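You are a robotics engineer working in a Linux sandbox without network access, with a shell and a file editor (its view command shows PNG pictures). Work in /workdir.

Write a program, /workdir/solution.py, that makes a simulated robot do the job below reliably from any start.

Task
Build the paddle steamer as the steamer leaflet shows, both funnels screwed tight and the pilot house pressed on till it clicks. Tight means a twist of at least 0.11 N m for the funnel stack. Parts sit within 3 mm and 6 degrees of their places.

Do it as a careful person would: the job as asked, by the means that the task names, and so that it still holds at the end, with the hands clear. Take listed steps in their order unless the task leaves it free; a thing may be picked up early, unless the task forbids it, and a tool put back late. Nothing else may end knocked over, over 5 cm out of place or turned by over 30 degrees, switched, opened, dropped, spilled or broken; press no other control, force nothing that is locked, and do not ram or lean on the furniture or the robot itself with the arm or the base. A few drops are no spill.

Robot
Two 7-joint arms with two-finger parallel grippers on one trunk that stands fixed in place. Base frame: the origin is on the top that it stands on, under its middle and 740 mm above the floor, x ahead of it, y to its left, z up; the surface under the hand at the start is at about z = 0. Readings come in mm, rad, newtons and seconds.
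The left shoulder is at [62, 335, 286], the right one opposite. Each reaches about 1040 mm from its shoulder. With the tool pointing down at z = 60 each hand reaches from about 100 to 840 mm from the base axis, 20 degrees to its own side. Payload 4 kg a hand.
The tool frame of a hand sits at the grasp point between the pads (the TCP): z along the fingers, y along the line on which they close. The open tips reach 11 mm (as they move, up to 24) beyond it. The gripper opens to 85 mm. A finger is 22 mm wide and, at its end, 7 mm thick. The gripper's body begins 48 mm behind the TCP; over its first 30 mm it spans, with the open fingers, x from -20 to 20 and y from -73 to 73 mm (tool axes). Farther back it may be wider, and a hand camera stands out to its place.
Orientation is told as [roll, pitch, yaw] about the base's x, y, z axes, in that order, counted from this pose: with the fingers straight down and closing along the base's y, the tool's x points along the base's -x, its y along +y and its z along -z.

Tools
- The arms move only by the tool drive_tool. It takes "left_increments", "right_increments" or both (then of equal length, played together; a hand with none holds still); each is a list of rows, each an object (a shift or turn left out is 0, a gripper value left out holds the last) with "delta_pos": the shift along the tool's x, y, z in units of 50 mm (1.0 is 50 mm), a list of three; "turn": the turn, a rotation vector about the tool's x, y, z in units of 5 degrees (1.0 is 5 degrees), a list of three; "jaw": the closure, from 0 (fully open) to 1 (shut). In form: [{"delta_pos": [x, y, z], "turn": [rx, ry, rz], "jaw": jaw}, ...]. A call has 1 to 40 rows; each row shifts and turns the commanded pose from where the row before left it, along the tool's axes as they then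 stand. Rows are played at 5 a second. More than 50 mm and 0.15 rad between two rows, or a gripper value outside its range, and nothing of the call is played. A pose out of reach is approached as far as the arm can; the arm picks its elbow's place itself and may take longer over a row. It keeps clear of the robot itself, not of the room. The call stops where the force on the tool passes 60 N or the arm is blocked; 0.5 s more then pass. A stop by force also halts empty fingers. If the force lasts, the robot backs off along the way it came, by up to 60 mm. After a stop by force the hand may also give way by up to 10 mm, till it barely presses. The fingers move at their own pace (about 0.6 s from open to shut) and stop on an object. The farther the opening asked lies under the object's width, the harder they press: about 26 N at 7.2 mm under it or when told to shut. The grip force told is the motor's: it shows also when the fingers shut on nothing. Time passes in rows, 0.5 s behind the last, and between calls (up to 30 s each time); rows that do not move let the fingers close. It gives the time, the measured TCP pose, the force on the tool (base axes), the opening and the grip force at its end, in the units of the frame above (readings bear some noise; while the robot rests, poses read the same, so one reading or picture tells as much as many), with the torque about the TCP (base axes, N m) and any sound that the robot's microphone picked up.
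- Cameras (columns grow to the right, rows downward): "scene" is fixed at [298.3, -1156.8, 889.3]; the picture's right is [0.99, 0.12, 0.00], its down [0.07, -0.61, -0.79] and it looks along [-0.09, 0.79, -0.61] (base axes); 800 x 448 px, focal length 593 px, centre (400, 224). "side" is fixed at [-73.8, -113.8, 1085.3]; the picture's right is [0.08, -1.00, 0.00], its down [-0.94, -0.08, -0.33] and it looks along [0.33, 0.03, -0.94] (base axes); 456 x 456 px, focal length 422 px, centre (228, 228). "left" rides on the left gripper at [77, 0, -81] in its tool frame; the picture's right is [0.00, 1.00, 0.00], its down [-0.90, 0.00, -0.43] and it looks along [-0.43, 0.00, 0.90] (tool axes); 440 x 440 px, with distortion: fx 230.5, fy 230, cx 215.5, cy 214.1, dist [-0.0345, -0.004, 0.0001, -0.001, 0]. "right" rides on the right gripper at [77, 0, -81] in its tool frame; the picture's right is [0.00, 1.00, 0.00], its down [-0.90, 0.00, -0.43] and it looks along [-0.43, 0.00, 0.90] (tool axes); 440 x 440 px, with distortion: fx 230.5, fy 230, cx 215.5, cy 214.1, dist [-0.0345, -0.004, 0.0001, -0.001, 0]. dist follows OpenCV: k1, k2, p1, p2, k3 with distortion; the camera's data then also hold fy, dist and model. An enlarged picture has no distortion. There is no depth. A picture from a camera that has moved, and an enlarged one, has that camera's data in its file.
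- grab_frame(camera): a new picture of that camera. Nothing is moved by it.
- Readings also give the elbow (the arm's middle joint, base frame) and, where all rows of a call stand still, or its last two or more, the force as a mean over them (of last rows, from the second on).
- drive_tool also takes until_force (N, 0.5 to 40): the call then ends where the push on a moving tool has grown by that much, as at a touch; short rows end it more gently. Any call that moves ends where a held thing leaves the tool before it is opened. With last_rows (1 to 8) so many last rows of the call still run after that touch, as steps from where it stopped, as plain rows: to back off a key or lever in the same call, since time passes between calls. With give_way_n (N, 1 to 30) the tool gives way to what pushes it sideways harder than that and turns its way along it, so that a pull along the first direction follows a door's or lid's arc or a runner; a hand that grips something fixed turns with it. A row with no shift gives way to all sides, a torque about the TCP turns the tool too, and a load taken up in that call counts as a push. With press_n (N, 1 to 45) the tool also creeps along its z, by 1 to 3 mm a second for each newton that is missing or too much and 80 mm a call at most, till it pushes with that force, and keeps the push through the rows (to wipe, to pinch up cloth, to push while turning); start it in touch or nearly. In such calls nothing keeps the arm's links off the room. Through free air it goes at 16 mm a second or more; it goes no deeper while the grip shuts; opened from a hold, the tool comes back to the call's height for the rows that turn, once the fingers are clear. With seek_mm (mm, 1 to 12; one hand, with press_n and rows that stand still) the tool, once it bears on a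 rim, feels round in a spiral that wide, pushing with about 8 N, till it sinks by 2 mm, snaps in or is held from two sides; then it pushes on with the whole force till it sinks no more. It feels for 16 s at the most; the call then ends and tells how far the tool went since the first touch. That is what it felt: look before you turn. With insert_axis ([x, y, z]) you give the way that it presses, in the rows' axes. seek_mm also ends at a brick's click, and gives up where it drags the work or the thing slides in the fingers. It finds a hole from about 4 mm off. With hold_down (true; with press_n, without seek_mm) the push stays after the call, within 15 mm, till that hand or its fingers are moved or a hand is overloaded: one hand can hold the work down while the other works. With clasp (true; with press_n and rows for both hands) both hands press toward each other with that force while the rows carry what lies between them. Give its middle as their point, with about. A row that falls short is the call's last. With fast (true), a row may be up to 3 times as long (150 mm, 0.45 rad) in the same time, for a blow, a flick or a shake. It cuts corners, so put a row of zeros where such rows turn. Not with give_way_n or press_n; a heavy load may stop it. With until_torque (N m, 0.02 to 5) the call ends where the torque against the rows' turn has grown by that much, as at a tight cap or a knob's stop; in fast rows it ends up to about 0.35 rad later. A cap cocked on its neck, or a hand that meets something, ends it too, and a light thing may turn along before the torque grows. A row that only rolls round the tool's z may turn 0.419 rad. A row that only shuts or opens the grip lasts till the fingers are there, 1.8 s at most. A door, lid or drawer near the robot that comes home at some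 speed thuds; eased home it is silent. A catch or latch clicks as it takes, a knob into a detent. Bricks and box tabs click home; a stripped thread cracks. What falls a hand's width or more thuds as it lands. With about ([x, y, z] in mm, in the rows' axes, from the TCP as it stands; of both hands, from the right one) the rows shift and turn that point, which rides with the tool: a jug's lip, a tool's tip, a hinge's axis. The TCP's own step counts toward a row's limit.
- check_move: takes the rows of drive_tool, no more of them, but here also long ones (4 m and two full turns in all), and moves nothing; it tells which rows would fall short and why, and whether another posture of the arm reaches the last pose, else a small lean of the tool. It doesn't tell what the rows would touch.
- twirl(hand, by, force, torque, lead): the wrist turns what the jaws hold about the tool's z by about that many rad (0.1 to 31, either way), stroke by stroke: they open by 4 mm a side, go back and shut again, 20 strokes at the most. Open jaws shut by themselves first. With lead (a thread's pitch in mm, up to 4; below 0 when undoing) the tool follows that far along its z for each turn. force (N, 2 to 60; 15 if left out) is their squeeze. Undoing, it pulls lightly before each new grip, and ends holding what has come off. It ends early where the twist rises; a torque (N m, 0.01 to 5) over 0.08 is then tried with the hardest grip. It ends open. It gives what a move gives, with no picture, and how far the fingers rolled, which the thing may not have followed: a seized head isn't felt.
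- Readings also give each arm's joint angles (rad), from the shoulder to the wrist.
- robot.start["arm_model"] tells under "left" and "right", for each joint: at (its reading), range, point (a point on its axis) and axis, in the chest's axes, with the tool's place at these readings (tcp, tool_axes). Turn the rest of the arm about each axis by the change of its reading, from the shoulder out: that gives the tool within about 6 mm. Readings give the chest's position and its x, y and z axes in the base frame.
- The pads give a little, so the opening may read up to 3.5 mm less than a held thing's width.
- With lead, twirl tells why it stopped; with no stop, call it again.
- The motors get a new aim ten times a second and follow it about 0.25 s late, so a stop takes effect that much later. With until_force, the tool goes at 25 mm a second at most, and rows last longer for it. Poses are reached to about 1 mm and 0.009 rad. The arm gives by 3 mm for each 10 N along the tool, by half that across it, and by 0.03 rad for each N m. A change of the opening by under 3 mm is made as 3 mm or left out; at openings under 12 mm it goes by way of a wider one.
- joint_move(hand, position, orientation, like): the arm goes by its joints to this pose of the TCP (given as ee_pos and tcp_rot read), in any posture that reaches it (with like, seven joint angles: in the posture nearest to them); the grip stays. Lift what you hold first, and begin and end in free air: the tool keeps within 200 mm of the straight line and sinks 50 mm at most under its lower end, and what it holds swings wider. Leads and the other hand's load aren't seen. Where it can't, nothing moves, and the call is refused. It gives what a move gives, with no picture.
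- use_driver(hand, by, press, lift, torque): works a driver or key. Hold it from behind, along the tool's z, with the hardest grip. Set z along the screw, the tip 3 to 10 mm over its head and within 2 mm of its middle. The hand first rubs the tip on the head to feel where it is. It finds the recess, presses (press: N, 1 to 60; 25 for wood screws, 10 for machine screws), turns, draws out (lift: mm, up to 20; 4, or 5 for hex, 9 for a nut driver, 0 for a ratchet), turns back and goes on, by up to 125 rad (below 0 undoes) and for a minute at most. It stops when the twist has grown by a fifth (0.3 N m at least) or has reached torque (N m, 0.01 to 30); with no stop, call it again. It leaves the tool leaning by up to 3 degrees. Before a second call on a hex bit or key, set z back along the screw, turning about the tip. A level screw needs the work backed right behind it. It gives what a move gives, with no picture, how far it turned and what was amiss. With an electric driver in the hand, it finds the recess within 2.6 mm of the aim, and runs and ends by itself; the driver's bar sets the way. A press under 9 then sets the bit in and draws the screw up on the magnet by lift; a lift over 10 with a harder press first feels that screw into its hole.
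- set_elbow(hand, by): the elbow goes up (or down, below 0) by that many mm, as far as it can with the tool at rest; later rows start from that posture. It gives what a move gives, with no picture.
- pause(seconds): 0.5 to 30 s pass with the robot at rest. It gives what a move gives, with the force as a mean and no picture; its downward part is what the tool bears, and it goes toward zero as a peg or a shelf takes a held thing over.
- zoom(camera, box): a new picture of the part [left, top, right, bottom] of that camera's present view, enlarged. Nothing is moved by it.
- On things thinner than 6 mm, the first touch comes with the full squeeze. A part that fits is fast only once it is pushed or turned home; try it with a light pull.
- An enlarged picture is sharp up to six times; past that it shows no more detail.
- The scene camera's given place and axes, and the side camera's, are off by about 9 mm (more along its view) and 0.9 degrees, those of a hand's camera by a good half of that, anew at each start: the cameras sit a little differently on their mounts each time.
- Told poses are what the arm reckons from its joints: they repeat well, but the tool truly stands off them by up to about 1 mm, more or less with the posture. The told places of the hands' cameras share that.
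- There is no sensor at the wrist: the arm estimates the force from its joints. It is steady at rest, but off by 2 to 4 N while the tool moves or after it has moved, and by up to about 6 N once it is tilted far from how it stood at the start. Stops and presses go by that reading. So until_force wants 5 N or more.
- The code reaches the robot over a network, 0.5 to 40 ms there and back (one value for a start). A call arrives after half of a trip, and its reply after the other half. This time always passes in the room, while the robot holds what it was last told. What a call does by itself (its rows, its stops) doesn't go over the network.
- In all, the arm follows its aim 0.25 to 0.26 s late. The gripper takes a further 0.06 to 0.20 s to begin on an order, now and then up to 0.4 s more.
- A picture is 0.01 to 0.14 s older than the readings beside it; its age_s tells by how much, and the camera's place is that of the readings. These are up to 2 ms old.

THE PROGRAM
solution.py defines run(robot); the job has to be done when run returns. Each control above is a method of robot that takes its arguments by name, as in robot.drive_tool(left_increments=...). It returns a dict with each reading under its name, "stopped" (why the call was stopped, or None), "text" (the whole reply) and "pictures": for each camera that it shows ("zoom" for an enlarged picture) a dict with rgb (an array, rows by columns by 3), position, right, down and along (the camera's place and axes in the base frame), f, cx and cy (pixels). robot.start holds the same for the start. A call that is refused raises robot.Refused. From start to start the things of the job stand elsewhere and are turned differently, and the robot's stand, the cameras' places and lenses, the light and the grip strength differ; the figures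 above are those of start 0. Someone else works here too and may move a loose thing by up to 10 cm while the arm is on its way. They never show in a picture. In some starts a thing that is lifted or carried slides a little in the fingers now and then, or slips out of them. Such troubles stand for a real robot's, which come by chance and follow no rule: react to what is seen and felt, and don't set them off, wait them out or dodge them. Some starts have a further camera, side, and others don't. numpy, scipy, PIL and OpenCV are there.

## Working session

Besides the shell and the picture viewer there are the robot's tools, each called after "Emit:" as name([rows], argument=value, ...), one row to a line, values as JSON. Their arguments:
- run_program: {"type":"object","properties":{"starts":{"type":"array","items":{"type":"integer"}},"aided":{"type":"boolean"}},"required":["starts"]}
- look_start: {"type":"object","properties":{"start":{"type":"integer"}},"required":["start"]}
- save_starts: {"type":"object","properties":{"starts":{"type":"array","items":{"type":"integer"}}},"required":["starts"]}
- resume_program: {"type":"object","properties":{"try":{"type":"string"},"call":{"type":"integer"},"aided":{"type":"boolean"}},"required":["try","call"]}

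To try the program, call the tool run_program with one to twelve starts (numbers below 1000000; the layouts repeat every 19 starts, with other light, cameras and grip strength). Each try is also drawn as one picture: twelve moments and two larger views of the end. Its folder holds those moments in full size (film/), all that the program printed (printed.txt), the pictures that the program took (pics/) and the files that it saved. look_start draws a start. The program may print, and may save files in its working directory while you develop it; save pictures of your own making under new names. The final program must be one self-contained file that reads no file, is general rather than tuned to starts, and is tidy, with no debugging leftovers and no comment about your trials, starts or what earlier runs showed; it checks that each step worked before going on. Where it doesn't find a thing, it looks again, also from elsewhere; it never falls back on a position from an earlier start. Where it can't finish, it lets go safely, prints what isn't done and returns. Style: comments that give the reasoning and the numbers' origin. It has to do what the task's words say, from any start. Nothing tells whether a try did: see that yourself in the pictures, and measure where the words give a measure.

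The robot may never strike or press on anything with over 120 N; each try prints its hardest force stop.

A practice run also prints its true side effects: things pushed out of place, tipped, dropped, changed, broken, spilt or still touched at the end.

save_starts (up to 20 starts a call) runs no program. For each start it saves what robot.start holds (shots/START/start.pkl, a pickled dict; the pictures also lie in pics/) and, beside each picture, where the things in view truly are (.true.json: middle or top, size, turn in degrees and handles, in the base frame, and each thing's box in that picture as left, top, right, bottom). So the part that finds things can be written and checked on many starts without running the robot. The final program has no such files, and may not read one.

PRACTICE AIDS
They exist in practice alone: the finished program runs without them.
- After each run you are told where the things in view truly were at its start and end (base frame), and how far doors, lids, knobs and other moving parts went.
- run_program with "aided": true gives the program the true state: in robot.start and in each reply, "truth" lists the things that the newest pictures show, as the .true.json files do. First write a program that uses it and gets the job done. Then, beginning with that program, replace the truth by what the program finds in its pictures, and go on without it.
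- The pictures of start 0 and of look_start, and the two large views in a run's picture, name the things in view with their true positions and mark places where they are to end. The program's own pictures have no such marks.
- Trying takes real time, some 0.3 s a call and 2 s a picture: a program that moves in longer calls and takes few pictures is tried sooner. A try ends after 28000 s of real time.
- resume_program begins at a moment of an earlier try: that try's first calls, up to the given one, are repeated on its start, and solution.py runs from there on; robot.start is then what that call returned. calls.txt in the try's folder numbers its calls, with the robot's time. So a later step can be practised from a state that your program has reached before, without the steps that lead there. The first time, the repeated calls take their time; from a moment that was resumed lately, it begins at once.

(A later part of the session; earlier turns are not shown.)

```bash
cd /workdir && cat src/g_plan.py src/h_eyes.py
```

```text
# ----------------------------------------------------------------------------------------------
# Planning: how to hold a part so that the hand has room both where it lies and where it goes.
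# The hand comes down on a part, and puts it down, along a vertical stroke.
# ----------------------------------------------------------------------------------------------

Plan = collections.namedtuple("Plan", "cost arm thing tool width goal")
MARGINS = (8.0, 5.5, 3.5, 2.0)  # how far each open pad may stand off the part
LEAST_ROOM = 1.5  # round the fingers, in a plan; as it is carried out, that much may be used up
HEADROOM = 28.0  # over the tallest thing, for all moves across the table


@functools.cache
def grips(kind, lying):
    """Every way to hold a kind: tool poses in the part's frame, the widths held, and costs for holds
    that cover little of the part or lie far from its middle."""
    found = []
    for pinch in (pinch for pinch in kind.pinches if lying or not pinch.lying):
        tip, balls = tip_reach(pinch.width), hand_balls(pinch.width)
        tools = pose(pinch.aims[:, None, None], pinch.tools[:, None]) @ pose(np.outer([-1.5, 0, 1, 3.5, 6, 9] - tip, Z))
        tools = tools.reshape(-1, 4, 4)
        places = apply(inverse(tools), pinch.places)
        inside = np.minimum(11 - np.abs(places[..., 0]), 18.5 - np.abs(places[..., 2] - (tip - 18.5)))
        touch = np.clip(inside / 4, 0, 1)  # a place near the pad's rim is soon lost
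        cover = touch.sum(1) / touch.sum(1).max()
        lever = norm(touch @ pinch.places / (touch.sum(1)[:, None] + 1e-9) - kind.shape.middle * Z)
        keep = cover >= pinch.least
        keep[keep] = kind.shape.solids.clearance(apply(tools[keep], balls[:, :3]), balls[:, 3], 1).min(1) > -0.6
        found.append((tools[keep], np.full(keep.sum(), pinch.width), 0.35 / cover[keep] + lever[keep] / 25))
    return [np.concatenate(column) for column in zip(*found)]


def tilt(tools):
    return degrees_between(tools[..., :3, 2], -Z)


def risen(tools, balls, top):
    """The tool poses lifted till all the balls have headroom over a height."""
    lowest = (apply(tools, balls[:, :3])[..., 2] - balls[:, 3]).min(-1)
    return shifted(tools, np.maximum(top + HEADROOM - lowest, 0)[..., None] * Z)


def room_round(tools, gap, solids):
    """The hand's least clearance on its way down to these poses. All but the fingers wants 3 mm more."""
    balls = hand_balls(gap)
    points = apply(tools, balls[:, :3])[..., None, :, :] + np.outer([0, 14, 35], Z)[:, None]
    return solids.clearance(points, balls[:, 3] + 3 * (balls[:, 3] > 6.5), 6).min((-1, -2))


def opening(tools, width, solids, least=0.0):
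    """For each tool pose the best gap for the open jaws, and a cost for being cramped."""
    shut = room_round(tools, width, solids)
    costs = np.full((len(MARGINS), len(tools)), np.inf)
    for cost, margin in zip(costs, MARGINS):
        todo = (shut > least) & (costs.min(0) > 2 / margin)
        room = np.minimum(shut[todo], room_round(tools[todo], min(width + 2 * margin, FULL_OPEN), solids))
        cost[todo] = np.where(room > least, 2 / margin + 2 / np.maximum(room, 1) - 0.33, np.inf)
    margins = np.where(costs.min(0) < np.inf, np.array(MARGINS)[costs.argmin(0)], min(MARGINS))
    return np.minimum(width + 2 * margins, FULL_OPEN) * (width > 0), costs.min(0)


def stroke_costs(arm, tools, widths, solids, top, least=0.0, start=None):
    """What strokes down to these tool poses cost the arm and the hand; infinite where they can't be made."""
    high = risen(tools, hand_balls(FULL_OPEN), top + 30)
    q, costs = arm.postures(np.stack([high, nudged(tools, difference(high, tools) / 2), tools], 1), solids, start)
    costs[arm.hand_clearance(high, hand_balls(40), solids) < 8] = np.inf
    for width in np.unique(widths):
        rows = (widths == width) & (costs < np.inf)
        # The trunk's plate and the shoulder overhang the table, so the whole stroke is checked against them.
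        room = arm.hand_clearance(np.linspace(tools[rows], high[rows], 6), hand_balls(width), TRUNK).min(0)
        costs[rows] += np.where(room > 2, opening(tools[rows], width, solids + arm.column, least)[1], np.inf)
    return q, costs


def slant_cost(tools):
    """For a leaning tool, and for a camera that sees the finger tips at a flat angle."""
    sight = tools[..., :3, :3] @ (22 * Z - CAMERA_MOUNT[:3, 3])
    return (tilt(tools) / 35) ** 2 + np.maximum(degrees_between(sight, -Z) - 45, 0) / 60


def best_plan(arm, thing, goals, goal_costs, solids, top, rng, most_tilt=(62, 62)):
    """The cheapest way for this arm to bring a thing to one of the goal poses, or None. The tool may
    lean by most_tilt degrees: the first where it takes the thing, the second where it puts it."""
    tools, widths, costs = grips(thing.kind, rest_of(thing.kind, thing.pose)[0] > 0)
    picks = thing.pose @ tools
    # Pads that don't close level would have to get under the part.
    keep = (tilt(picks) < most_tilt[0]) & (np.abs(picks[:, 2, 1]) < 0.45)
    tools, widths, picks = tools[keep], widths[keep], picks[keep]
    costs = costs[keep] + slant_cost(picks) + 3 * np.abs(picks[:, 2, 1]) + norm(thing.middle - arm.shoulder) / 150
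    for tried in arm.tried:  # if the part is still there, that way has failed, and perhaps this arm will again
        change = difference(picks, tried)
        costs += 0.7 * (norm(change[:, :3]) < 60) + (norm(change / np.repeat([12, 0.35], 3)) < 1)
    puts = goals[:, None] @ tools
    put_costs = goal_costs[:, None] + slant_cost(puts) + 3 * np.abs(puts[..., 2, 1])
    put_costs[(tilt(puts) > most_tilt[1]) | (np.abs(puts[..., 2, 1]) > 0.52)] = np.inf
    useful = put_costs.min(0) < np.inf
    q = np.zeros((len(tools), 7))
    q[useful], pick_costs = stroke_costs(arm, picks[useful], widths[useful], solids, top, LEAST_ROOM)
    costs[useful] += pick_costs
    totals, best = (put_costs + costs).ravel(), None
    order = np.argsort(totals + rng.uniform(0, 0.3, len(totals)))[:min(np.isfinite(totals).sum(), 12000)]
    for first in range(0, len(order), 500):
        chunk = order[first:first + 500]
        if best and (best.cost < totals[chunk[0]] + 1 or first >= 3000):
            break
        goal, grip = np.unravel_index(chunk, put_costs.shape)
        cost = totals[chunk] + stroke_costs(arm, puts[goal, grip], widths[grip], solids, top, LEAST_ROOM, q[grip])[1]
        k = cost.argmin()
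        if cost[k] < (best.cost if best else np.inf):
            best = Plan(cost[k], arm, thing, tools[grip[k]], widths[grip[k]], goals[goal[k]])
    return best


def free_places(thing, ups, things, room, arms):
    """Poses in which a thing would rest, with one of these directions up, on a flat and roomy spot of the
    table or a board; and their costs."""
    kind, others = thing.kind, [other for other in things if other is not thing]
    ground = room + solids_of(others) + arms[0].column + arms[1].column
    spots = np.array(list(itertools.product(np.arange(140, 460, 20), np.arange(-560, 680, 20), (0, 9))), float)
    patch = np.concatenate([ANY_TURN[:, 0] * share * min(kind.shape.radius + 4, 50) for share in (0.1, 0.4, 0.7, 1)])
    spots = spots[(ground.clearance(spots[:, None] + patch + 3 * Z, reach=3).min(1) > 2)
                  & (ground.clearance(spots[:, None] + patch - Z, reach=3).max(1) < 0)]
    space = ground.clearance(spots + 100 * Z, reach=100) + solids_of(
        other for other in others if other.kind is not TRAY).clearance(spots, kind.shape.radius, 80)
    costs = (180 - space) / 40 + norm(spots - thing.middle) / 300
    chosen = []
    for k in np.argsort(costs):
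        if len(chosen) < 6 and (norm(spots[chosen] - spots[k]) > 70).all():
            chosen.append(k)
    axes = np.array([turn @ swing(up, Z) for up in ups for turn in ANY_TURN[::2]])
    feet = np.c_[(axes @ kind.shape.middle)[:, :2], (axes[:, 2] @ kind.shape.corners.T).min(1)]
    goals = pose(spots[chosen, None] - feet, axes).reshape(-1, 4, 4)
    fringe = apply(goals, kind.shape.corners[::4])[:, :, None] + 8 * QUARTERS[:, 0] + 3 * Z
    keep = ground.clearance(fringe, reach=3).min((1, 2)) > 2
    return goals[keep], np.repeat(costs[chosen], len(axes))[keep]


def flat_top(thing):
    """Spots on the top of a part, if that is wide and level enough to draw it along by."""
    shape = thing.kind.shape
    top = shape.normals @ thing.pose[2, :3] > 0.6
    return apply(thing.pose, shape.points[top & (shape.areas[top].sum() > 3000)])


def slide_ways(thing, solids):
    """The straight ways along which a part is free to slide, and costs for ending cramped or off the table's middle."""
    ways = np.concatenate([ANY_TURN[:, 0] * length for length in (25, 45, 75)])
    on_way = solids.clearance(thing.corners + 2 * Z + np.linspace(0, ways, 10)[:, :, None], reach=1).min(-1)
    ways = ways[(on_way > min(on_way[0, 0], 0) - 0.5).all(0)]  # it may seem to lie a little in what it leans on
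    tools, widths, _ = grips(thing.kind, True)
    tools = thing.pose @ tools
    useful = np.flatnonzero((tilt(tools) < 47) & (np.abs(tools[:, 2, 1]) < 0.45))
    useful = useful[::len(useful) // 60 + 1]
    space = sum(room_round(shifted(tools[k], ways), min(widths[k] + 20, FULL_OPEN), solids) for k in useful)
    return ways, np.abs(thing.middle[0] + ways[:, 0] - 330) / 80 - space / (len(useful) + 1) / 2


def best_slide(arm, thing, ways, way_costs, solids, top, rng, count=8000):
    """The best of many random ways for this arm to slide a part along with its shut finger tips, or None.
    They draw a flat part along by its top. Any other would roll or tip under them, and is pushed from behind."""
    k, spots, floor = rng.integers(len(ways), size=count), flat_top(thing), thing.corners[:, 2].min()
    way, angles = ways[k], rng.random((3, count))
    if len(spots):
        tips = rng.choice(spots, count) + 10 * Z
        costs = norm((tips - thing.middle)[:, :2]) / 15
    else:
        run_up, aside = rng.uniform(0, 45, (count, 1)), rng.normal(0, 5, (count, 1))
        rear = (unit(way) @ (thing.corners - thing.middle).T).min(1)[:, None] - 10 - run_up
        tips = (thing.middle + rear * unit(way) + aside * np.cross(Z, unit(way))) * [1, 1, 0] + floor * Z
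        way, costs = way + run_up * unit(way), (run_up / 30 + np.abs(aside) / 5)[:, 0]
    axes = rot(Z, 2 * np.pi * angles[0]) @ rot(Y, 1.1 * angles[1]) @ rot(Z, 2 * np.pi * angles[2]) @ TOOL_DOWN
    heights = max(floor, 0) + rng.uniform(2, 4.5, count)
    starts = risen(pose(tips, axes) @ pose(-tip_reach(0) * Z), finger_balls(0), heights - HEADROOM)
    keep = room_round(starts, 0, thing.solids) > 2
    for share in np.linspace(0, 1, 6):
        keep[keep] = room_round(shifted(starts[keep], share * way[keep]), 0, solids) > LEAST_ROOM
    starts, way, costs, widths = starts[keep], way[keep], (costs + way_costs[k])[keep], np.zeros(keep.sum())
    for tools in (starts, shifted(starts, way)):
        costs += stroke_costs(arm, tools, widths, solids, top)[1] + slant_cost(tools) / 4
    if np.isfinite(costs).any():
        k = costs.argmin()
        return Plan(costs[k], arm, thing, inverse(thing.pose) @ starts[k], 0, shifted(thing.pose, way[k]))
    return None

# ----------------------------------------------------------------------------------------------
# Getting about, and keeping track of the things on the table.
# ----------------------------------------------------------------------------------------------

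# Directions to look from: straight above, and rings at 70, 55 and 40 degrees over the table.
SIGHTS = np.concatenate([[rot(Y, 0.03) @ Z]] + [ANY_TURN[::2] @ rot(Y, rad(slant)) @ Z for slant in (20, 35, 50)])


class Scout(Robot):
    """The robot with what it knows of the room and the things in it."""

    def __init__(self, robot):
        super().__init__(robot)
        self.rng = np.random.default_rng(0)
        self.room, self.things, self.hull = UNSEEN_ROOM, [], None

    def standing(self, *but):
        """The things whose places are known and that are in no hand."""
        but += tuple(arm.held for arm in self.arms)
        return [thing for thing in self.things if not thing.lost and thing not in but]

    @property
    def top(self):
        return max([POST_TOP] + [thing.corners[:, 2].max() for thing in self.standing()])

    def solids(self, arm, *but):
        """All that this arm has to keep off while the other one is parked."""
        return self.room + self.other(arm).body(PARKED) + solids_of(self.standing(*but))

    def airspace(self, arm):
        """Things may be moved at any time, so crossing moves keep over the tallest of them everywhere."""
        other = self.other(arm)
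        return self.room + other.body(other.joints) + block([-FAR, -FAR, 0], [FAR, FAR, self.top])

    def rise(self, arm):
        high = risen(arm.aim, arm.balls, self.top)
        if high[2, 3] > arm.aim[2, 3] + 8 and self.drive(arm, high):
            raise Trouble(f"the {arm.name} hand was stopped on its way up")

    def travel(self, arm, q):
        self.rise(arm)
        route = arm.route(q, self.airspace(arm), self.rng)
        if route is None:
            raise NoWay(f"the {arm.name} arm has no free way")
        for stop in route:
            self.swing_to(arm, stop)

    def park(self, arm):
        if np.abs(arm.joints - PARKED).max() > 0.2:
            self.travel(arm, PARKED)

    def go(self, arm, tools, costs=0.0, postures=None):
        """Goes to the cheapest of these tool poses that can be reached, and tells which it is."""
        self.park(self.other(arm))
        if not arm.held and arm.gap < FULL_OPEN - 5:  # open fingers hide the least
            self.rise(arm)
            self.jaws(arm, FULL_OPEN)
        solids = self.airspace(arm)
        if postures is None:
            postures, more = arm.postures(tools[:, None], solids)
            costs = costs + more + np.where(arm.hand_clearance(tools, arm.balls, solids) > 12, 0, np.inf)
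        for k in np.argsort(costs)[:min(np.isfinite(costs).sum(), 6)]:
            with contextlib.suppress(NoWay):
                self.travel(arm, arm.follow(postures[k], tools[k]))
                return k
        raise NoWay(f"the {arm.name} arm can't get there")

    def zoom(self, arm, low, side, held_hides=True):
        picture = self.call(arm, "zoom", camera=arm.name, box=[*map(float, low), *map(float, np.add(low, side))])
        other = self.other(arm)
        screen = hand_screen(arm.gap, 3 if held_hides else -3).at(arm.tool)
        screen += arm.links(arm.joints) + other.body(other.joints) + TRUNK
        if arm.held and held_hides:
            screen += arm.held.kind.shape.solids.at(arm.tool @ arm.grip)
        return View(arm, picture["pictures"]["zoom"], screen)

    def snap(self, arm, points, border, held_hides=True):
        """Enlarged pictures of the points and a border (mm) round them; a long stretch takes two."""
        p = apply(inverse(arm.tool @ CAMERA_MOUNT), points)
        pixels, size = p[:, :2] / np.maximum(p[:, 2:], 1) * arm.focal + arm.centre, arm.picture_size
        shown = (np.abs(pixels - size / 2) < size / 2).all(1)
        if not shown.any():
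            return []
        pixels, pad = pixels[shown], 6 + border * arm.focal / np.median(p[shown, 2])
        along = pixels[:, np.ptp(pixels, axis=0).argmax()]
        near = along < (along.min() + along.max()) / 2
        views = []
        for part in (pixels[near], pixels[~near]) if np.ptp(along) > 150 else (pixels,):
            side = np.clip(np.ptp(part, axis=0).max() + 2 * pad, size / 6, size)
            low = np.clip((part.min(0) + part.max(0) - side) / 2, 0, size - side)
            views.append(self.zoom(arm, low, side, held_hides))
        return views

    def look(self, arm, middle, direction, distance, wrist=None):
        """Brings the camera to where it sees a place from about that direction, from farther off if need be.
        The place comes to lie a little above the picture's middle, clear of the fingers."""
        axes = np.array([swing(Z, -sight) for sight in SIGHTS])[:, None] @ ANY_TURN[::2] @ rot(X, -0.2)
        eyes = middle + (distance + np.array([0, 45, 90]))[:, None, None] * SIGHTS
        tools = (pose(eyes[:, :, None], axes) @ inverse(CAMERA_MOUNT)).reshape(-1, 4, 4)
        blocked = (self.room + self.other(arm).body(PARKED) + arm.column).hide(middle + 20 * Z, eyes[0])
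        costs = np.repeat(np.add.outer([0, 1.5, 3], degrees_between(SIGHTS, direction) / 12 + 10 * blocked), 12)
        costs += np.maximum(tilt(tools) - 60, 0) / 20
        if wrist is not None:
            costs += np.nan_to_num(np.abs(arm.solve(tools, np.zeros(len(tools)))[:, 6] - wrist))
        self.go(arm, tools, costs)

    def sweep(self, *arms):
        """Pictures of each arm's half of the table. The camera looks back towards the robot, so that the
        fingers hide nothing, from stations that are within the free space of any stand."""
        views = []
        for arm in arms:
            for y in (410, 270, 130) if arm.side > 0 else (-370, -235, -100):
                self.go(arm, pose([330, y, 370], rot(Z, np.pi) @ rot(Y, rad([0, 8])) @ TOOL_DOWN), np.array([0, 1]))
                views += [self.zoom(arm, (left, 18), 250) for left in (0, 190)]
        return views

    def calibrate(self, arm, views):
        """Finds how the camera sits on its mount, from the hull seen from four sides with the wrist turned."""
        for _ in range(3):
            T = find(HULL, views, [], self.room, self.rng).pose
            if T is None:
                views = self.sweep(arm, self.other(arm))
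                continue
            taken = []
            for way, wrist in ((Z, 0), (0.6 * Y + Z, -1.5), (Z - 0.6 * X, 0), (Z - 0.6 * Y, 1.5)):
                self.look(arm, T[:3, 3] + 40 * Z, T[:3, :3] @ way, 270, wrist)
                views = [view for x in (-100, 0, 100) for view in self.snap(arm, apply(T, np.array([[x, 0, 40]])), 64)]
                taken += views
            prior = belief(on_table(T), [50, 50, 0.5], [0.002, 0.002, 1])
            if fit(HULL.shape, prior[0], taken, 16, Solids(), prior, calibrate=True)[1] > 0.8:
                return
            arm.camera_error = np.zeros(6)  # the hull was moved meanwhile
        raise Trouble("the hull was not found")

    def survey(self):
        """Finds the room and all the things in it."""
        for arm in self.arms:  # a hand may start close over a leaflet
            self.drive(arm, shifted(arm.aim, [-30, 0, 60]), step=45)
        views, self.things = [], []
        for arm in self.arms:
            own = self.sweep(arm)
            arm.balance = colour_balance(own)
            views += own
        self.room = measure_room(views)
        for arm in reversed(self.arms):
            self.calibrate(arm, views)
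        self.room = measure_room(views)
        for kind in KIT:
            merit, T = find(kind, views, self.standing(), self.room, self.rng)
            thing = Thing(kind, pose([300, 0, 0]))
            if merit:
                self.put(thing, T)
            thing.lost = merit < LIKELY
            self.things.append(thing)
        self.hull = self.things[0]
        for thing in self.things:
            if thing.lost:
                with contextlib.suppress(Trouble, Hopeless):  # it is looked for again when its turn comes
                    self.regain(thing, 1)
            elif thing.kind in KIT[1:KIT.index(TRAY)]:  # only now is it known what they lie on
                self.track(thing, views, 6, thing.kind.alike)

    def two_views(self, place, distance, border):
        """Pictures of a place from two sides, by the hand on that side of the table."""
        arm, views = min(self.arms, key=lambda arm: abs(place[1] - 0.5 * arm.shoulder[1])), []
        for way in (Z + 0.4 * X, Z - 0.4 * arm.side * Y):
            with contextlib.suppress(NoWay):
                self.look(arm, place, way, distance)
                views += self.snap(arm, place[None], border)
        return views

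    def guise(self, thing):
        """What a thing looks like, and the other things. The hull is seen together with what is built in,
        save the wheel, which spins."""
        riders = tuple(part for part in self.things
                       if thing is self.hull and part.seat is not None and part.kind is not WHEEL)
        return steamer_kind(riders) if riders else thing.kind, self.standing(thing, *riders)

    def regain(self, thing, rounds=3):
        """Looks for a lost thing: where it is thought to be, over the whole table, and then place by place."""
        (kind, others), near, thing.views = self.guise(thing), thing.middle * [1, 1, 0], []
        others = [other for other in others if not (thing is self.hull and other.seat is not None)]
        places = np.array(list(itertools.product((130, 390), range(-560, 700, 205), [0])), float)
        places = places[self.room.clearance(places + 30 * Z) > -60]
        for place in [near, None, *places[np.argsort(norm(places - near))]] * rounds:
            views = self.sweep(*self.arms) if place is None else self.two_views(place, 340, 165)
            merit, T = find(kind, views, others, self.room, self.rng)
            if 0 < merit < SURE:
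                views = self.two_views(Thing(kind, T).middle, 200 + kind.shape.radius, 30 + kind.shape.radius)
                merit, T = find(kind, views, others, self.room, self.rng)
            if merit > LIKELY:
                return self.put(thing, T)
        raise Hopeless(f"the {kind.name} is nowhere to be seen")

    def track(self, thing, views, span, turns=np.eye(4)[None]):
        """Fits a thing to fresh views, and tells whether it is still about there."""
        kind, others = self.guise(thing)
        merit, T = settle(kind, thing.pose @ turns, views, solids_of(others), self.room, span)
        if merit:
            self.put(thing, T)
        if merit and kind is not thing.kind:  # the parts have some play, so the hull's own edges have the last word
            prior = belief(T, 0.7, [0.002, 0.002, 0.01])
            self.put(thing, fit(HULL.shape, T, views, 1.5, solids_of(self.standing(thing)), prior)[0])
        return merit > 0

    def put(self, thing, T):
        """Notes a new pose; all that is on board goes with the hull."""
        for part in self.standing(thing) if thing is self.hull else ():
            seat = inverse(thing.pose) @ part.pose if part.seat is None else part.seat
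            x, y, z = apply(seat, part.kind.shape.middle[None])[0]
            if abs(x) < 160 and abs(y) < 38 and z > 24:
                part.pose = T @ seat
        thing.pose, thing.lost = on_table(T) if thing.kind is TRAY else T, False
```

```bash
cd /workdir && sed -n 55,318p runs/026_start123/calls.txt | awk '{printf "%s:%s:%s ", $1,$2,$4} END {print ""}' | fold -w 220; ls runs/026_start123; cat dev/build.py dev/appendix.py
```

```text
55:86.5:zoom 56:86.5:zoom 57:86.5:zoom 58:120.0:joint_move 59:120.1:zoom 60:125.2:drive_tool 61:125.2:zoom 62:128.5:drive_tool 63:128.5:zoom 64:131.2:drive_tool 65:131.2:zoom 66:132.6:drive_tool 67:134.4:drive_tool 68:13
8.6:joint_move 69:139.8:joint_move 70:141.1:drive_tool 71:143.7:joint_move 72:143.7:zoom 73:146.1:joint_move 74:146.1:zoom 75:153.2:joint_move 76:153.2:zoom 77:153.2:zoom 78:155.4:joint_move 79:155.4:zoom 80:155.5:zoom 8
1:157.4:joint_move 82:157.4:zoom 83:157.5:zoom 84:160.0:joint_move 85:162.4:joint_move 86:162.4:zoom 87:162.4:zoom 88:164.6:joint_move 89:164.6:zoom 90:164.6:zoom 91:166.6:joint_move 92:166.6:zoom 93:166.6:zoom 94:178.6:
joint_move 95:181.7:joint_move 96:181.7:zoom 97:183.6:joint_move 98:183.6:zoom 99:187.4:joint_move 100:187.4:zoom 101:189.8:joint_move 102:189.8:zoom 103:194.4:joint_move 104:194.5:zoom 105:196.6:joint_move 106:196.7:zoo
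m 107:218.5:joint_move 108:218.5:zoom 109:221.9:joint_move 110:221.9:zoom 111:228.2:joint_move 112:231.2:joint_move 113:234.1:joint_move 114:234.2:zoom 115:236.2:joint_move 116:236.2:zoom 117:242.7:joint_move 118:242.7:z
oom 119:245.1:joint_move 120:245.1:zoom 121:258.5:joint_move 122:258.5:zoom 123:266.9:joint_move 124:267.0:zoom 125:273.1:joint_move 126:274.9:joint_move 127:277.7:joint_move 128:277.7:zoom 129:281.1:joint_move 130:281.1
:zoom 131:291.9:joint_move 132:291.9:zoom 133:295.3:joint_move 134:295.3:zoom 135:305.5:joint_move 136:306.9:joint_move 137:309.6:joint_move 138:309.6:zoom 139:311.6:joint_move 140:311.7:zoom 141:314.4:joint_move 142:319
.9:joint_move 143:319.9:zoom 144:322.3:joint_move 145:325.2:joint_move 146:325.2:zoom 147:344.5:joint_move 148:347.3:joint_move 149:350.0:joint_move 150:350.0:zoom 151:350.8:drive_tool 152:353.0:joint_move 153:353.0:zoom
 154:364.1:drive_tool 155:369.4:joint_move 156:370.7:joint_move 157:373.9:joint_move 158:373.9:zoom 159:376.3:joint_move 160:387.4:joint_move 161:389.7:joint_move 162:389.7:zoom 163:418.0:joint_move 164:421.7:joint_move 
165:424.7:joint_move 166:426.2:joint_move 167:428.7:joint_move 168:428.7:zoom 169:428.7:zoom 170:430.9:joint_move 171:430.9:zoom 172:431.0:zoom 173:432.9:joint_move 174:432.9:zoom 175:433.0:zoom 176:435.5:joint_move 177:
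437.9:joint_move 178:437.9:zoom 179:437.9:zoom 180:440.1:joint_move 181:440.1:zoom 182:440.1:zoom 183:441.9:joint_move 184:441.9:zoom 185:442.0:zoom 186:458.1:joint_move 187:458.1:zoom 188:459.6:joint_move 189:464.6:join
t_move 190:464.7:zoom 191:479.5:joint_move 192:489.2:joint_move 193:490.8:joint_move 194:490.8:zoom 195:491.6:joint_move 196:491.6:zoom 197:502.4:joint_move 198:503.9:joint_move 199:503.9:zoom 200:504.8:joint_move 201:50
4.8:zoom 202:514.2:joint_move 203:514.2:zoom 204:515.0:joint_move 205:515.0:zoom 206:527.2:joint_move 207:528.4:joint_move 208:528.4:zoom 209:531.9:drive_tool 210:533.2:drive_tool 211:538.5:drive_tool 212:540.2:drive_too
l 213:541.2:drive_tool 214:543.0:joint_move 215:553.3:joint_move 216:553.3:zoom 217:555.2:joint_move 218:556.5:joint_move 219:556.5:zoom 220:580.8:joint_move 221:582.4:joint_move 222:582.5:zoom 223:584.3:joint_move 224:5
85.6:joint_move 225:585.6:zoom 226:606.8:joint_move 227:608.5:joint_move 228:608.5:zoom 229:610.3:joint_move 230:611.6:joint_move 231:611.6:zoom 232:635.5:joint_move 233:637.2:joint_move 234:637.2:zoom 235:639.1:joint_mo
ve 236:640.4:joint_move 237:640.4:zoom 238:662.7:joint_move 239:664.4:joint_move 240:664.4:zoom 241:666.2:joint_move 242:667.5:joint_move 243:667.5:zoom 244:693.0:joint_move 245:694.7:joint_move 246:694.7:zoom 247:696.5:
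joint_move 248:697.8:joint_move 249:697.8:zoom 250:722.9:joint_move 251:724.6:joint_move 252:724.6:zoom 253:726.5:joint_move 254:727.8:joint_move 255:727.8:zoom 256:753.7:joint_move 257:755.4:joint_move 258:755.4:zoom 25
9:757.2:joint_move 260:758.5:joint_move 261:758.5:zoom 262:782.2:joint_move 263:783.9:joint_move 264:783.9:zoom 265:785.7:joint_move 266:787.0:joint_move 267:787.0:zoom 268:810.3:joint_move 269:812.0:joint_move 270:812.0
:zoom 271:813.8:joint_move 272:815.1:joint_move 273:815.1:zoom 274:837.7:joint_move 275:839.4:joint_move 276:839.4:zoom 277:841.2:joint_move 278:842.5:joint_move 279:842.5:zoom 280:866.6:joint_move 281:868.3:joint_move 2
82:868.3:zoom 283:870.1:joint_move 284:871.4:joint_move 285:871.4:zoom 286:895.2:joint_move 287:896.9:joint_move 288:896.9:zoom 289:898.7:joint_move 290:900.0:joint_move 291:900.0:zoom 292:920.7:joint_move 293:922.4:join
t_move 294:922.4:zoom 295:924.2:joint_move 296:925.4:joint_move 297:925.5:zoom 298:946.7:joint_move 299:948.4:joint_move 300:948.4:zoom 301:950.2:joint_move 302:951.5:joint_move 303:951.5:zoom 304:974.0:joint_move 305:97
5.7:joint_move 306:975.7:zoom 307:977.5:joint_move 308:978.8:joint_move 309:978.8:zoom 310:1001.7:joint_move 311:1003.3:joint_move 312:1003.4:zoom 313:1005.2:joint_move 314:1006.5:joint_move 315:1006.5:zoom 316:1032.0:jo
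int_move 317:1033.7:joint_move 318:1033.7:zoom 
calls.txt
film
film.png
pics
printed.txt
solution.py
import glob,sys
s=''.join(open(f).read().rstrip('\n')+'\n'+('\n' if not f.endswith('i_build.py') else '') for f in sorted(glob.glob('/workdir/src/*.py')))
import re
s=re.sub(r'\n{4,}','\n\n\n',s)
if 'final' not in sys.argv:
    s+=open('/workdir/dev/appendix.py').read()
    for f in sys.argv[1:]: s+=open(f).read()
compile(s,'solution.py','exec');open('/workdir/solution.py','w').write(s);print(len(s.splitlines()),'lines')


# ---- development only: logging ----
import pickle, time, traceback
np.set_printoptions(precision=2, suppress=True, linewidth=200)
_LOG, _VIEWS, _EVENTS, _S = open('log.txt', 'w', buffering=1), [], [], dict(t=0, n=0, depth=0, truth=[], quiet=0)
_KINDS = dict(HULL=HULL, TRAY=TRAY, WHEEL=WHEEL, BARREL=BARREL, FUNNEL=FUNNEL, HOUSE=HOUSE, FLAGSTAFF=FLAGSTAFF, SALOON=SALOON, DECK=DECK, BERTH=BERTH, ROOF=ROOF)
def _name(x): return next((k for k, v in _KINDS.items() if v is x or v.shape is x), 'HULL')
def _say(*a): print(f"{_S['n']:4d} {_S['t']:6.1f} " + ' ' * _S['depth'] + ' '.join(map(str, a)), file=_LOG)
def _sol(s): return s and (s.poses.astype('f4'), s.halves.astype('f4'), s.round)
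def _p(T): return f"{T[:3,3].round(1)} zyz{Rotation.from_matrix(T[:3,:3]@rot(Y,1e-6)).as_euler('ZYZ',degrees=True).round(1)}"
def _d(A, B): return (difference(A, B) * [1, 1, 1, 57.3, 57.3, 57.3]).round(2)
def _show(x):
    if isinstance(x, Thing): return f"{_name(x.kind)}@{x.middle.round()}"
    if isinstance(x, Kind): return _name(x)
    if isinstance(x, Arm): return x.name
    if isinstance(x, Plan): return f"plan {_name(x.thing.kind)} {x.arm.name} cost {x.cost:.1f} w{x.width} tip{(x.tool@[0,0,tip_reach(x.width),1])[:3].round(1)} tilt{tilt(x.tool):.0f} {'direct' if x.goal is None else _p(x.goal)}"
    if isinstance(x, np.ndarray): return _p(x) if x.shape == (4, 4) else str(x.round(3)) if x.size < 8 else '..'
    if isinstance(x, (list, Solids, dict)): return '..'
    if isinstance(x, tuple): return ' '.join(map(_show, x))
    return f"{x:.2f}" if isinstance(x, float) else str(x)
_View = View
class View(_View):
    def __init__(self, arm, picture, screen):
        _View.__init__(self, arm, picture, screen)
        self.index = len(_VIEWS)
        _VIEWS.append(dict(arm=arm.name, tool=arm.tool, picture={k: v for k, v in picture.items() if k != 'rgb'}, screen=_sol(screen), n=_S['n']))
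_fit, _support, _find = fit, sighting, find
def fit(shape, T, views, span, others, prior=None, ground=None, calibrate=False):
    cal = {v.arm.name: (v.arm.camera_error, v.arm.balance) for v in views}
    out = _fit(shape, T, views, span, others, prior, ground, calibrate)
    _S['fit'] = f"e{len(_EVENTS)} fit {_name(shape)} v{views[0].index}-{views[-1].index} span{span:.0f} moved{_d(out[0], T)} share {out[1]:.2f}"
    _EVENTS.append(dict(kind=_name(shape), T=T, views=[v.index for v in views], span=span, others=_sol(others), prior=prior, ground=_sol(ground), calibrate=calibrate, out=out, cal=cal))
    if calibrate: _say(_S['fit'], views[-1].arm.camera_error * [1, 1, 1, 57.3, 57.3, 57.3])
    return out
def sighting(kind, T, share, views, others):
    out = _support(kind, T, share, views, others)
    seen, matched = paint_seen(kind.shape, T, views, others)
    _say('~' * _S['quiet'] + _S['fit'], f"merit {out.merit:.2f}", ' '.join(f"{i}:{b/a:.2f}" for i, (a, b) in enumerate(zip(seen, matched)) if a > .04 * seen.sum()))
    return out
def find(kind, views, known, room, rng):
    _S['quiet'] += 1
    merit, T = out = _find(kind, views, known, room, rng)
    _S['quiet'] -= 1
    _EVENTS.append(dict(find=_name(kind), views=[v.index for v in views], known=[(_name(t.kind), t.pose) for t in known], room=_sol(room), out=T, cal={v.arm.name: (v.arm.camera_error, v.arm.balance) for v in views}))
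    _say(f"e{len(_EVENTS)-1} find", _name(kind), None if T is None else f"{Thing(kind, T).middle.round(1)} {_p(T)} merit={merit:.2f}")
    return out
_call = Robot.call
class _Spy:
    def __init__(s, robot): s.r, s.start, s.Refused = robot, robot.start, robot.Refused
    def __getattr__(s, k):
        def f(**a):
            try: _S['reply'] = getattr(s.r, k)(**a); return _S['reply']
            except s.Refused as e: _S['why'] = f"{e} {({k: np.round(v, 2) for k, v in a.items() if k in ('position', 'orientation', 'like')})}"; raise
        return f
def call(self, arm, control, **arguments):
    _S['n'] += 1; _S['reply'] = None; aim = arm.aim; t0 = _S['t']
    try: return _call(self, arm, control, **arguments)
    finally:
        reply = _S['reply']
        if reply is None: _say('REFUSED', control, _S.get('why'), arm.joints)
        else:
            _S['t'] = reply.get('t', _S['t'])
            if control != 'zoom':
                extra = {k: (np.round(v, 2) if isinstance(v, list) else v) for k, v in arguments.items() if k not in ('hand', 'position', 'orientation', 'like') and 'incr' not in k}
                odd = [l for l in reply['text'].split('\n') if not l.startswith(('left_', 'right_', 't:', 'chest')) and 'joints allow a turn' not in l]
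                _say('>', control[:5], arm.name[0], len(arguments.get(arm.name + '_increments', [])), extra or '', arm.tool[:3, 3], f"tilt{tilt(arm.tool):.0f} gap{arm.gap:.1f}/{reply.get(arm.name + '_finger_force', 0):.0f} F{np.array(reply.get(arm.name + '_force'))} M{arm.moment}",
                     f"err{_d(arm.tool, aim)[:3]}" if control == 'drive_tool' else '', ('STOP ' + reply['stopped'][:200]) if reply['stopped'] else '', '|', ' / '.join(odd).replace(reply['stopped'] or '@@', '')[:600])
                _S.setdefault('keys', set()).update(reply)
Robot.call = call
_STATES = []
def _state(b): _STATES.append(dict(room=_sol(b.room), things=[(_name(t.kind), t.pose, t.seat, t.lost) for t in b.things], arms=[dict(joints=a.joints, tool=a.tool, aim=a.aim, gap=a.gap, grip=a.grip, width=a.width, held=a.held and b.things.index(a.held)) for a in b.arms]))
def _wrap(cls, name):
    f = getattr(cls, name)
    def g(self, *a, **k):
        _say('#', name, *map(_show, a)); _S['depth'] += 1; t0 = time.process_time()
        try: out = f(self, *a, **k)
        except Exception as e:
            if not hasattr(e, 'said'): _say('!!', name, type(e).__name__, e, f's{len(_STATES)}', '' if isinstance(e, (Trouble, Hopeless)) else traceback.format_exc()); e.said = 1; _state(self)
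            raise
        finally: _S['depth'] -= 1
        if out is not None: _say('=', name, _show(out), f"cpu{time.process_time()-t0:.0f}")
        return out
    setattr(cls, name, g)
for _n in ('calibrate', 'regain'): _wrap(Scout, _n)
for _c in (Handler, Builder):
    for _n in [n for n in vars(_c) if not n.startswith('_') and n not in ('lower', 'over', 'confirm', 'push', 'in_place', 'choose', 'onward', 'inspect', 'advance', 'check_grip', 'shift', 'steps_left', 'build', 'examine') and callable(vars(_c)[n])]: _wrap(_c, _n)
_check = Handler.check_grip
def check_grip(self, arm):
    g, n = arm.grip, len(_EVENTS); _S['quiet'] += 1
    try: _check(self, arm)
    finally: _S['quiet'] -= 1
    _say(f"e{n}+{len(_EVENTS)-n-1} grip", _name(arm.held.kind), 'change', _d(arm.grip, g), f"share {_EVENTS[n]['out'][1]:.2f} best {max(e['out'][1] for e in _EVENTS[n:]):.2f}")
Handler.check_grip = check_grip
_run = run
def run(robot):
    try: _run(_Spy(robot))
    except Exception:
        _say(traceback.format_exc()); print(traceback.format_exc()[-600:])
    finally:
        _say('keys', [k for k in _S.get('keys', ()) if not k.startswith(('left', 'right'))], 'cpu', time.process_time())
        pickle.dump(dict(views=_VIEWS, events=_EVENTS, states=_STATES), open('events.pkl', 'wb'))
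```

```bash
cd /workdir && python3 dev/build.py && cat dev/lg.sh dev/tr.sh dev/seats.sh dev/sub.py
```

```text
2367 lines
#!/bin/bash
# lg.sh run from to [width]: log lines by call number, without inner fits and joint moves
grep -v '~' runs/$1/log.txt | awk -v a=$2 -v b=$3 '$1>=a && $1<=b' | grep -v '> joint.* | *$' | sed -E 's/ M\[[^]]*\]//; s/ +/ /g; s/\[ /[/g; s/ \]/]/g; s/ \| *$//; s/ cpu0//; s/zyz\[0. 0. 0.\]//; s/\{.until_force.: ([0-9]+).0\}/u\1/; s/STOP stopped in row ([0-9]+): the force on the tool changed by as much as was asked[^|]*/TOUCH\1/' | cut -c1-${4:-200}
#!/bin/bash
# troubles and steps, one line a run
for r in "$@"; do for d in runs/$r*; do echo -n "${d#runs/}: "; grep -E '!!|# build_in|# slide|seek_mm|Traceback' $d/log.txt | sed -E 's/^ *([0-9]+) +[0-9.]+ +# build_in (...).*/\2/; s/^ *([0-9]+) +[0-9.]+ +> .*seek_mm.*/[\1 seek]/; s/^ *([0-9]+) +[0-9.]+ +# slide.*/[\1 SLIDE]/; s/^ *([0-9]+) +[0-9.]+ +!! stress (....).*/\2/; s/^ *([0-9]+) +[0-9.]+ +!! ([a-z_]+) (Trouble|NoWay) (the )?(.*)/[\1 \2: \5]/; s/[a-z_]+: [a-z ]+ slipped out of the fingers/slip/; s/there is no room to take hold of the [a-z ]+ s/noroom s/; s/[a-z ]+ lies otherwise than was thought/ otherwise/; s/ is not where it was/ gone/; s/hand met something on its way down/met/' | tr '\n' ' ' | cut -c1-${W:-1500}; echo; done; done
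#!/bin/bash
# per run: feel_down heights, offsets after seating, wrench readings, sounds
for d in runs/$1*; do echo -n "${d#runs/}: "; grep -E "# build_in|= feel_down|# fit_on|# set_down|# press|heard:|= offset|= wrench|# review" $d/log.txt | awk -v all=${ALL:-0} '/# build_in/{printf "; %s", substr($5,1,3); show=all||($5~/FUN|FLA|HOU/)} /# review/{printf "; REV"; show=1} show&&/# fit_on/{printf " fit"} show&&/# set_down/{printf " set"} /# press/{printf " press"} /= wrench/{printf " w%s", $5} show&&/= feel_down/{printf " %.1f", $5} /heard:/{sub(/.*heard: /,""); printf " [%s]", substr($0,1,6)} show&&/= offset/{s=sprintf(" (%.1f %.1f %.1f %.1f)", $5,$6,$7,$8); if ($5<15 && s!=last) printf "%s", s; last=s}' | cut -c1-${W:-900}; echo; done
def sub(f,a,b,n=1):
    f=f if '/' in f else __import__('glob').glob(f'/workdir/src/{f}_*.py')[0]
    s=open(f).read()
    assert s.count(a)>=1,(f,a)
    assert n==0 or s.count(a)==n,(f,a,s.count(a))
    open(f,'w').write(s.replace(a,b))
def between(f,a,b,new):
    "replace from the start of a up to (not including) b; b=None: to the end"
    f=f if '/' in f else __import__('glob').glob(f'/workdir/src/{f}_*.py')[0]
    s=open(f).read()
    assert s.count(a)==1,(f,a,s.count(a))
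    i=s.index(a);j=len(s) if b is None else s.index(b,i+1)
    open(f,'w').write(s[:i]+new+s[j:])
```

Emit:
run_program(starts=[123])

```text
start 123: the program ran to its end; ended at 1334 s after 713 calls; force stops 0; side effects: none; picture: runs/027_start123/film.png
truly, at the start (base frame, mm): steamer hull middle [324.0, 146.0, 54.0], turned -148.0 degrees; saloon block middle [177.0, 514.0, 24.0], turned 17.0 degrees; promenade deck middle [313.0, 466.0, 21.0], turned -82.0 degrees; berth block middle [186.0, -127.0, 22.0], turned 2.0 degrees; steamer roof middle [308.0, -125.0, 26.0], turned 104.0 degrees; paddle wheel middle [397.0, 540.0, 33.0], turned 143.0 degrees; toy barrel middle [200.0, 422.0, 24.0], turned -40.0 degrees; toy barrel middle [371.0, 357.0, 24.0], turned 48.0 degrees; toy flagstaff middle [254.0, 6.0, 5.0], turned 168.0 degrees; funnel stack middle [267.0, -352.0, 12.0], turned 49.0 degrees; funnel stack middle [385.0, -156.0, 21.0], turned 179.0 degrees; pilot house middle [410.0, -331.0, 14.0], turned -8.0 degrees; tower leaflet middle [604.0, -75.0, 133.0], turned -90.0 degrees; fittings board middle [325.0, -165.0, 9.0], turned -90.0 degrees; steamer leaflet middle [604.0, 385.0, 133.0], turned -90.0 degrees; deck board middle [317.0, 469.0, 9.0], turned -82.0 degrees
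truly, at the end (base frame, mm): steamer hull middle [315.0, 146.0, 54.0], turned -161.0 degrees; saloon block middle [322.0, 149.0, 39.0], turned -161.0 degrees; promenade deck middle [319.0, 148.0, 58.0], turned -161.0 degrees; berth block middle [323.0, 149.0, 75.0], turned -161.0 degrees; steamer roof middle [318.0, 147.0, 96.0], turned -161.0 degrees; paddle wheel middle [443.0, 190.0, 30.0], turned -161.0 degrees; toy barrel middle [220.0, 96.0, 33.0], turned -73.0 degrees; toy barrel middle [210.0, 126.0, 33.0], turned -94.0 degrees; toy flagstaff middle [187.0, 101.0, 59.0], turned -160.0 degrees; funnel stack middle [317.0, 147.0, 122.0], turned -57.0 degrees; funnel stack middle [366.0, 164.0, 122.0], turned -56.0 degrees; pilot house middle [274.0, 131.0, 111.0], turned 110.0 degrees
truly, parts that move: mitre lock knob turns from 0 (shut) to 120 (open) degrees: -0 at the start, -0 to -0 on the way, -0 at the end
The steamer is built: the funnels bore 0.27 and 0.21 N m, and the pilot house clicked.
```

```bash
cd /workdir && python3 dev/build.py final && cmp solution.py dev/final_026.py && echo same && bash dev/tr.sh 027 && bash dev/lg.sh 027_start123 57 110 220 | head -70
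```

```text
2265 lines
same
027_start123: BAR [83 seek] BAR WHE SAL DEC BER ROO FUN FUN FLA [505 pick_up: jaws did not close well on the flagstaff s0 ] [531 reach: otherwise s1 ] HOU [616 slip s2 ] 

 57 88.0 e15 fit HULL v24-35 span16 moved[-0.24 -2.47 0.35 -0.01 0.03 0.21] share 0.93 [0.47 2.34 -4.99 -0.34 0.03 -0.25]
 57 88.0 e22 find HULL [324.4 147.6 54.7] [324.3 147.6 0.6] zyz[-40.9 0.1 -107.6] merit=1.46
 57 88.0 e47 find SALOON [178.2 513.7 25.1] [178.2 514. 10.1] zyz[-83.7 0.9 100.6] merit=1.29
 57 88.0 e62 find DECK [314.2 465.1 22.5] [314.2 465.1 18.5] zyz[-6.3 0.9 -75.6] merit=1.41
 57 88.0 e83 find BERTH [186. -125.4 22.8] [185.9 -125.5 9.8] zyz[69.4 0.4 -67.1] merit=1.30
 57 88.0 e112 find ROOF [307.8 -124. 27.] [307.5 -124. 18.6] zyz[6.4 1.6 97.7] merit=1.30
 57 88.0 e144 find WHEEL [398. 539.6 34.] [398. 539.6 34.] zyz[-55.8 1. -161.4] merit=1.22
 57 88.0 e157 find TRAY [323.8 -163.9 9.2] [323.8 -163.9 0.2] zyz[-117.8 0.1 27.7] merit=1.33
 57 88.0 e170 find TRAY [318.9 468.9 9.6] [318.9 468.8 0.6] zyz[105. 0.2 -6.9] merit=1.31
 57 88.0 e203 find HOUSE [409.1 -330.5 14.4] [411.2 -315.7 13.4] zyz[-98.2 86. -180.] merit=1.28
 57 88.0 e244 find FUNNEL [384.9 -155.5 21.4] [380.4 -181.6 20.3] zyz[80.3 87.6 180.] merit=1.28
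 57 88.0 e285 find FUNNEL [266.1 -350.3 11.8] [249. -330.1 10.7] zyz[-49.8 87.7 -180.] merit=1.24
 57 88.0 e350 find BARREL [201.8 421.6 24.4] [201.8 421.6 24.4] zyz[-169.6 0. 38.3] merit=1.09
 57 88.0 e599 find BARREL [372.2 356.6 24.] [372.2 356.6 24.] zyz[169.9 0. -113.1] merit=1.01
 57 88.0 e718 find FLAGSTAFF [254.1 7.6 6.] [239.2 -25. 9.2] zyz[79. 94.7 92.3] merit=1.10
 57 88.0 e719 fit SALOON v0-4 span6 moved[-0.03 0.01 0.83 0.08 0.04 0.09] share 0.80 merit 1.27 3:0.95 10:0.83
 57 88.0 e720 fit SALOON v0-4 span6 moved[-0.07 -0.24 0.22 -0.17 0.31 0.2] share 0.80 merit 1.27 3:0.95 10:0.83
 57 88.0 e721 fit SALOON v0-4 span6 moved[-0.03 0.03 0.8 0.08 0.03 0.09] share 0.76 merit 1.21 3:0.95 10:0.82
 57 88.0 e722 fit SALOON v0-4 span6 moved[-0.06 -0.22 0.18 -0.17 0.3 0.19] share 0.76 merit 1.21 3:0.95 10:0.83
 57 88.0 e723 fit SALOON v0-4 span6 moved[0.12 -0.3 0.77 0.1 0.01 0.11] share 0.73 merit 1.16 3:0.92 10:0.18
 57 88.0 e724 fit SALOON v0-4 span6 moved[0.19 -0.39 0.17 -0.06 0.19 0.12] share 0.74 merit 1.17 3:0.92 10:0.17
 57 88.0 e725 fit SALOON v0-4 span6 moved[0.12 -0.29 0.75 0.1 0.01 0.11] share 0.68 merit 1.11 3:0.91 10:0.18
 57 88.0 e726 fit SALOON v0-4 span6 moved[0.19 -0.35 0.11 -0.06 0.16 0.11] share 0.69 merit 1.11 3:0.91 10:0.17
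 57 88.0 e727 fit DECK v0-4 span6 moved[-0.64 0.79 2.65 0.01 0.1 -0.1] share 0.66 merit 1.14 5:0.99
 57 88.0 e728 fit DECK v0-4 span6 moved[0.02 -0.04 0.12 -0.07 0.03 0.01] share 0.89 merit 1.38 5:0.99
 57 88.0 e729 fit DECK v0-4 span6 moved[-1.41 4.72 1.42 -0.01 0.09 -0.13] share 0.52 merit 1.00 5:0.98
 57 88.0 e730 fit DECK v0-4 span6 moved[-0.16 1.03 0.1 0.38 0.37 -0.08] share 0.62 merit 1.10 5:0.98
 57 88.0 e731 fit BERTH v1-11 span6 moved[0.02 0.05 0.75 -0.04 0.03 -0.] share 0.85 merit 1.29 6:0.91
 57 88.0 e732 fit BERTH v1-11 span6 moved[0.16 0.01 0.31 0. -0.06 0.01] share 0.85 merit 1.29 6:0.91
 57 88.0 e733 fit BERTH v1-11 span6 moved[0.02 0.04 0.66 -0.04 0.04 -0.01] share 0.79 merit 1.22 6:0.90
 57 88.0 e734 fit BERTH v1-11 span6 moved[0.14 0.01 0.19 0.02 -0.05 0.] share 0.79 merit 1.23 6:0.91
 57 88.0 e735 fit BERTH v1-11 span6 moved[-0. 0.06 0.68 -0.05 0.03 -0.02] share 0.82 merit 1.24 6:0.90
 57 88.0 e736 fit BERTH v1-11 span6 moved[0.08 0.01 0.23 -0.03 -0.06 -0.01] share 0.81 merit 1.24 6:0.90
 57 88.0 e737 fit BERTH v1-11 span6 moved[-0. 0.06 0.59 -0.05 0.03 -0.02] share 0.75 merit 1.17 6:0.90
 57 88.0 e738 fit BERTH v1-11 span6 moved[0.06 0. 0.1 -0.02 -0.06 -0.01] share 0.75 merit 1.18 6:0.90
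 57 88.0 e739 fit ROOF v3-11 span6 moved[-0.1 0.07 1.24 0.03 0.14 0.03] share 0.79 merit 1.27 7:0.99
 57 88.0 e740 fit ROOF v3-11 span6 moved[0.02 -0. 0.08 -0.08 -0.04 0.02] share 0.79 merit 1.27 7:0.99
 57 88.0 e741 fit ROOF v1-11 span6 moved[0.17 -1.18 0.97 -0.04 0.1 0.08] share 0.56 merit 0.00 7:0.97
 57 88.0 e742 fit ROOF v1-11 span6 moved[0.23 -1.08 0.05 -0.62 0.24 0.16] share 0.57 merit 0.79 7:0.97
 57 88.0 e743 fit ROOF v3-11 span6 moved[0.52 0.49 -0.15 -0.32 -0.05 -0.78] share 0.67 merit 1.14 7:0.96
 57 88.0 e744 fit ROOF v3-11 span6 moved[-0.33 0.1 -8.37 -0.16 -0.13 0.05] share 0.80 merit 1.28 7:0.97
 57 88.0 e745 fit ROOF v3-11 span6 moved[-0.32 0.13 -8.28 -0.36 0.03 0.08] share 0.80 merit 1.28 7:0.97
 57 88.0 e746 fit ROOF v3-11 span6 moved[0.86 -0.79 0.02 0.14 0.06 0.96] share 0.58 merit 1.05 7:0.97
 57 88.0 e747 fit ROOF v3-11 span6 moved[-0.16 -0.76 -8.53 -0.83 0.31 0.19] share 0.61 merit 1.09 7:0.97
 57 88.0 e748 fit ROOF v3-11 span6 moved[-0.15 -0.88 -8.64 -0.36 0.44 0.09] share 0.61 merit 1.09 7:0.97
 57 88.0 e749 fit WHEEL v0-4 span6 moved[0.04 0.04 0.83 0.04 0.05 -0.08] share 0.69 merit 1.18 4:0.82 7:0.98
 57 88.0 e750 fit WHEEL v0-4 span6 moved[0.01 -0.27 0.34 -0.04 -0.02 0.02] share 0.71 merit 1.20 4:0.82 7:0.98
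 57 88.0 e751 fit WHEEL v0-4 span6 moved[0.05 0.04 0.84 0.04 0.05 -0.03] share 0.69 merit 1.18 4:0.82 7:0.98
 57 88.0 e752 fit WHEEL v0-4 span6 moved[0.04 -0.3 0.43 9.06 11.86 0.1] share 0.71 merit 1.20 4:0.81 7:0.98
 57 88.0 e753 fit WHEEL v0-4 span6 moved[0.22 -0.69 0.71 7.76 10.23 -0.23] share 0.66 merit 1.15 4:0.86 7:0.98
 57 88.0 e754 fit WHEEL v0-4 span6 moved[0.04 0.04 0.83 0.04 0.05 -0.12] share 0.69 merit 1.18 4:0.82 7:0.98
 57 88.0 e755 fit WHEEL v0-4 span6 moved[0.02 -0.28 0.39 -9.04 -12. -0.09] share 0.71 merit 1.19 4:0.81 7:0.98
 57 88.0 e756 fit WHEEL v0-4 span6 moved[-0.16 -0.23 0.99 -2.26 -4.08 0.68] share 0.53 merit 1.01 4:0.78 7:0.97
 57 88.0 e757 fit WHEEL v0-4 span2 moved[-1.47 0.02 0.84 0.04 0.05 -0.] share 0.69 merit 1.18 4:0.81 7:0.98
 57 88.0 e758 fit WHEEL v0-4 span2 moved[-1.55 -0.3 0.49 0.44 0.69 0.19] share 0.70 merit 1.19 4:0.82 7:0.98
 57 88.0 e759 fit WHEEL v0-4 span2 moved[-0.01 1.5 0.83 0.04 0.05 0.] share 0.69 merit 1.18 4:0.82 7:0.98
 57 88.0 e760 fit WHEEL v0-4 span2 moved[-0.03 1.14 0.7 0.88 0.38 0.04] share 0.71 merit 1.19 4:0.82 7:0.98
 57 88.0 e761 fit WHEEL v0-4 span2 moved[1.44 -0.01 0.81 0.04 0.05 -0.01] share 0.69 merit 1.18 4:0.82 7:0.98
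 57 88.0 e762 fit WHEEL v0-4 span2 moved[1.42 -0.31 0.6 0.8 0.49 0.08] share 0.71 merit 1.20 4:0.82 7:0.98
 57 88.0 e763 fit WHEEL v0-4 span2 moved[0.02 -1.48 0.84 0.04 0.05 -0.01] share 0.69 merit 1.18 4:0.81 7:0.98
 57 88.0 e764 fit WHEEL v0-4 span2 moved[-0.04 -1.8 0.5 0.41 0.68 0.2] share 0.70 merit 1.19 4:0.82 7:0.98
 57 88.0 # build_in BARREL [106. 16. 33.5] 
 57 88.0 # offset BARREL@[202. 422. 24.] [106. 16. 33.5] 
 57 88.0 = offset 345.52 -9.93 0.08 0.00
 57 88.0 # offset BARREL@[202. 422. 24.] [106. 16. 33.5] 
 57 88.0 = offset 345.52 -9.93 0.08 0.00
 57 88.0 # plan BARREL@[202. 422. 24.] [106. 16. 33.5] 
 57 88.0 = plan plan BARREL left cost 6.4 w22.4 tip[1.7 -0.5 -2.] tilt30 direct cpu1
 57 88.0 # pick_up plan BARREL left cost 6.4 w22.4 tip[1.7 -0.5 -2.] tilt30 direct
 57 88.0 # reach plan BARREL left cost 6.4 w22.4 tip[1.7 -0.5 -2.] tilt30 direct
```

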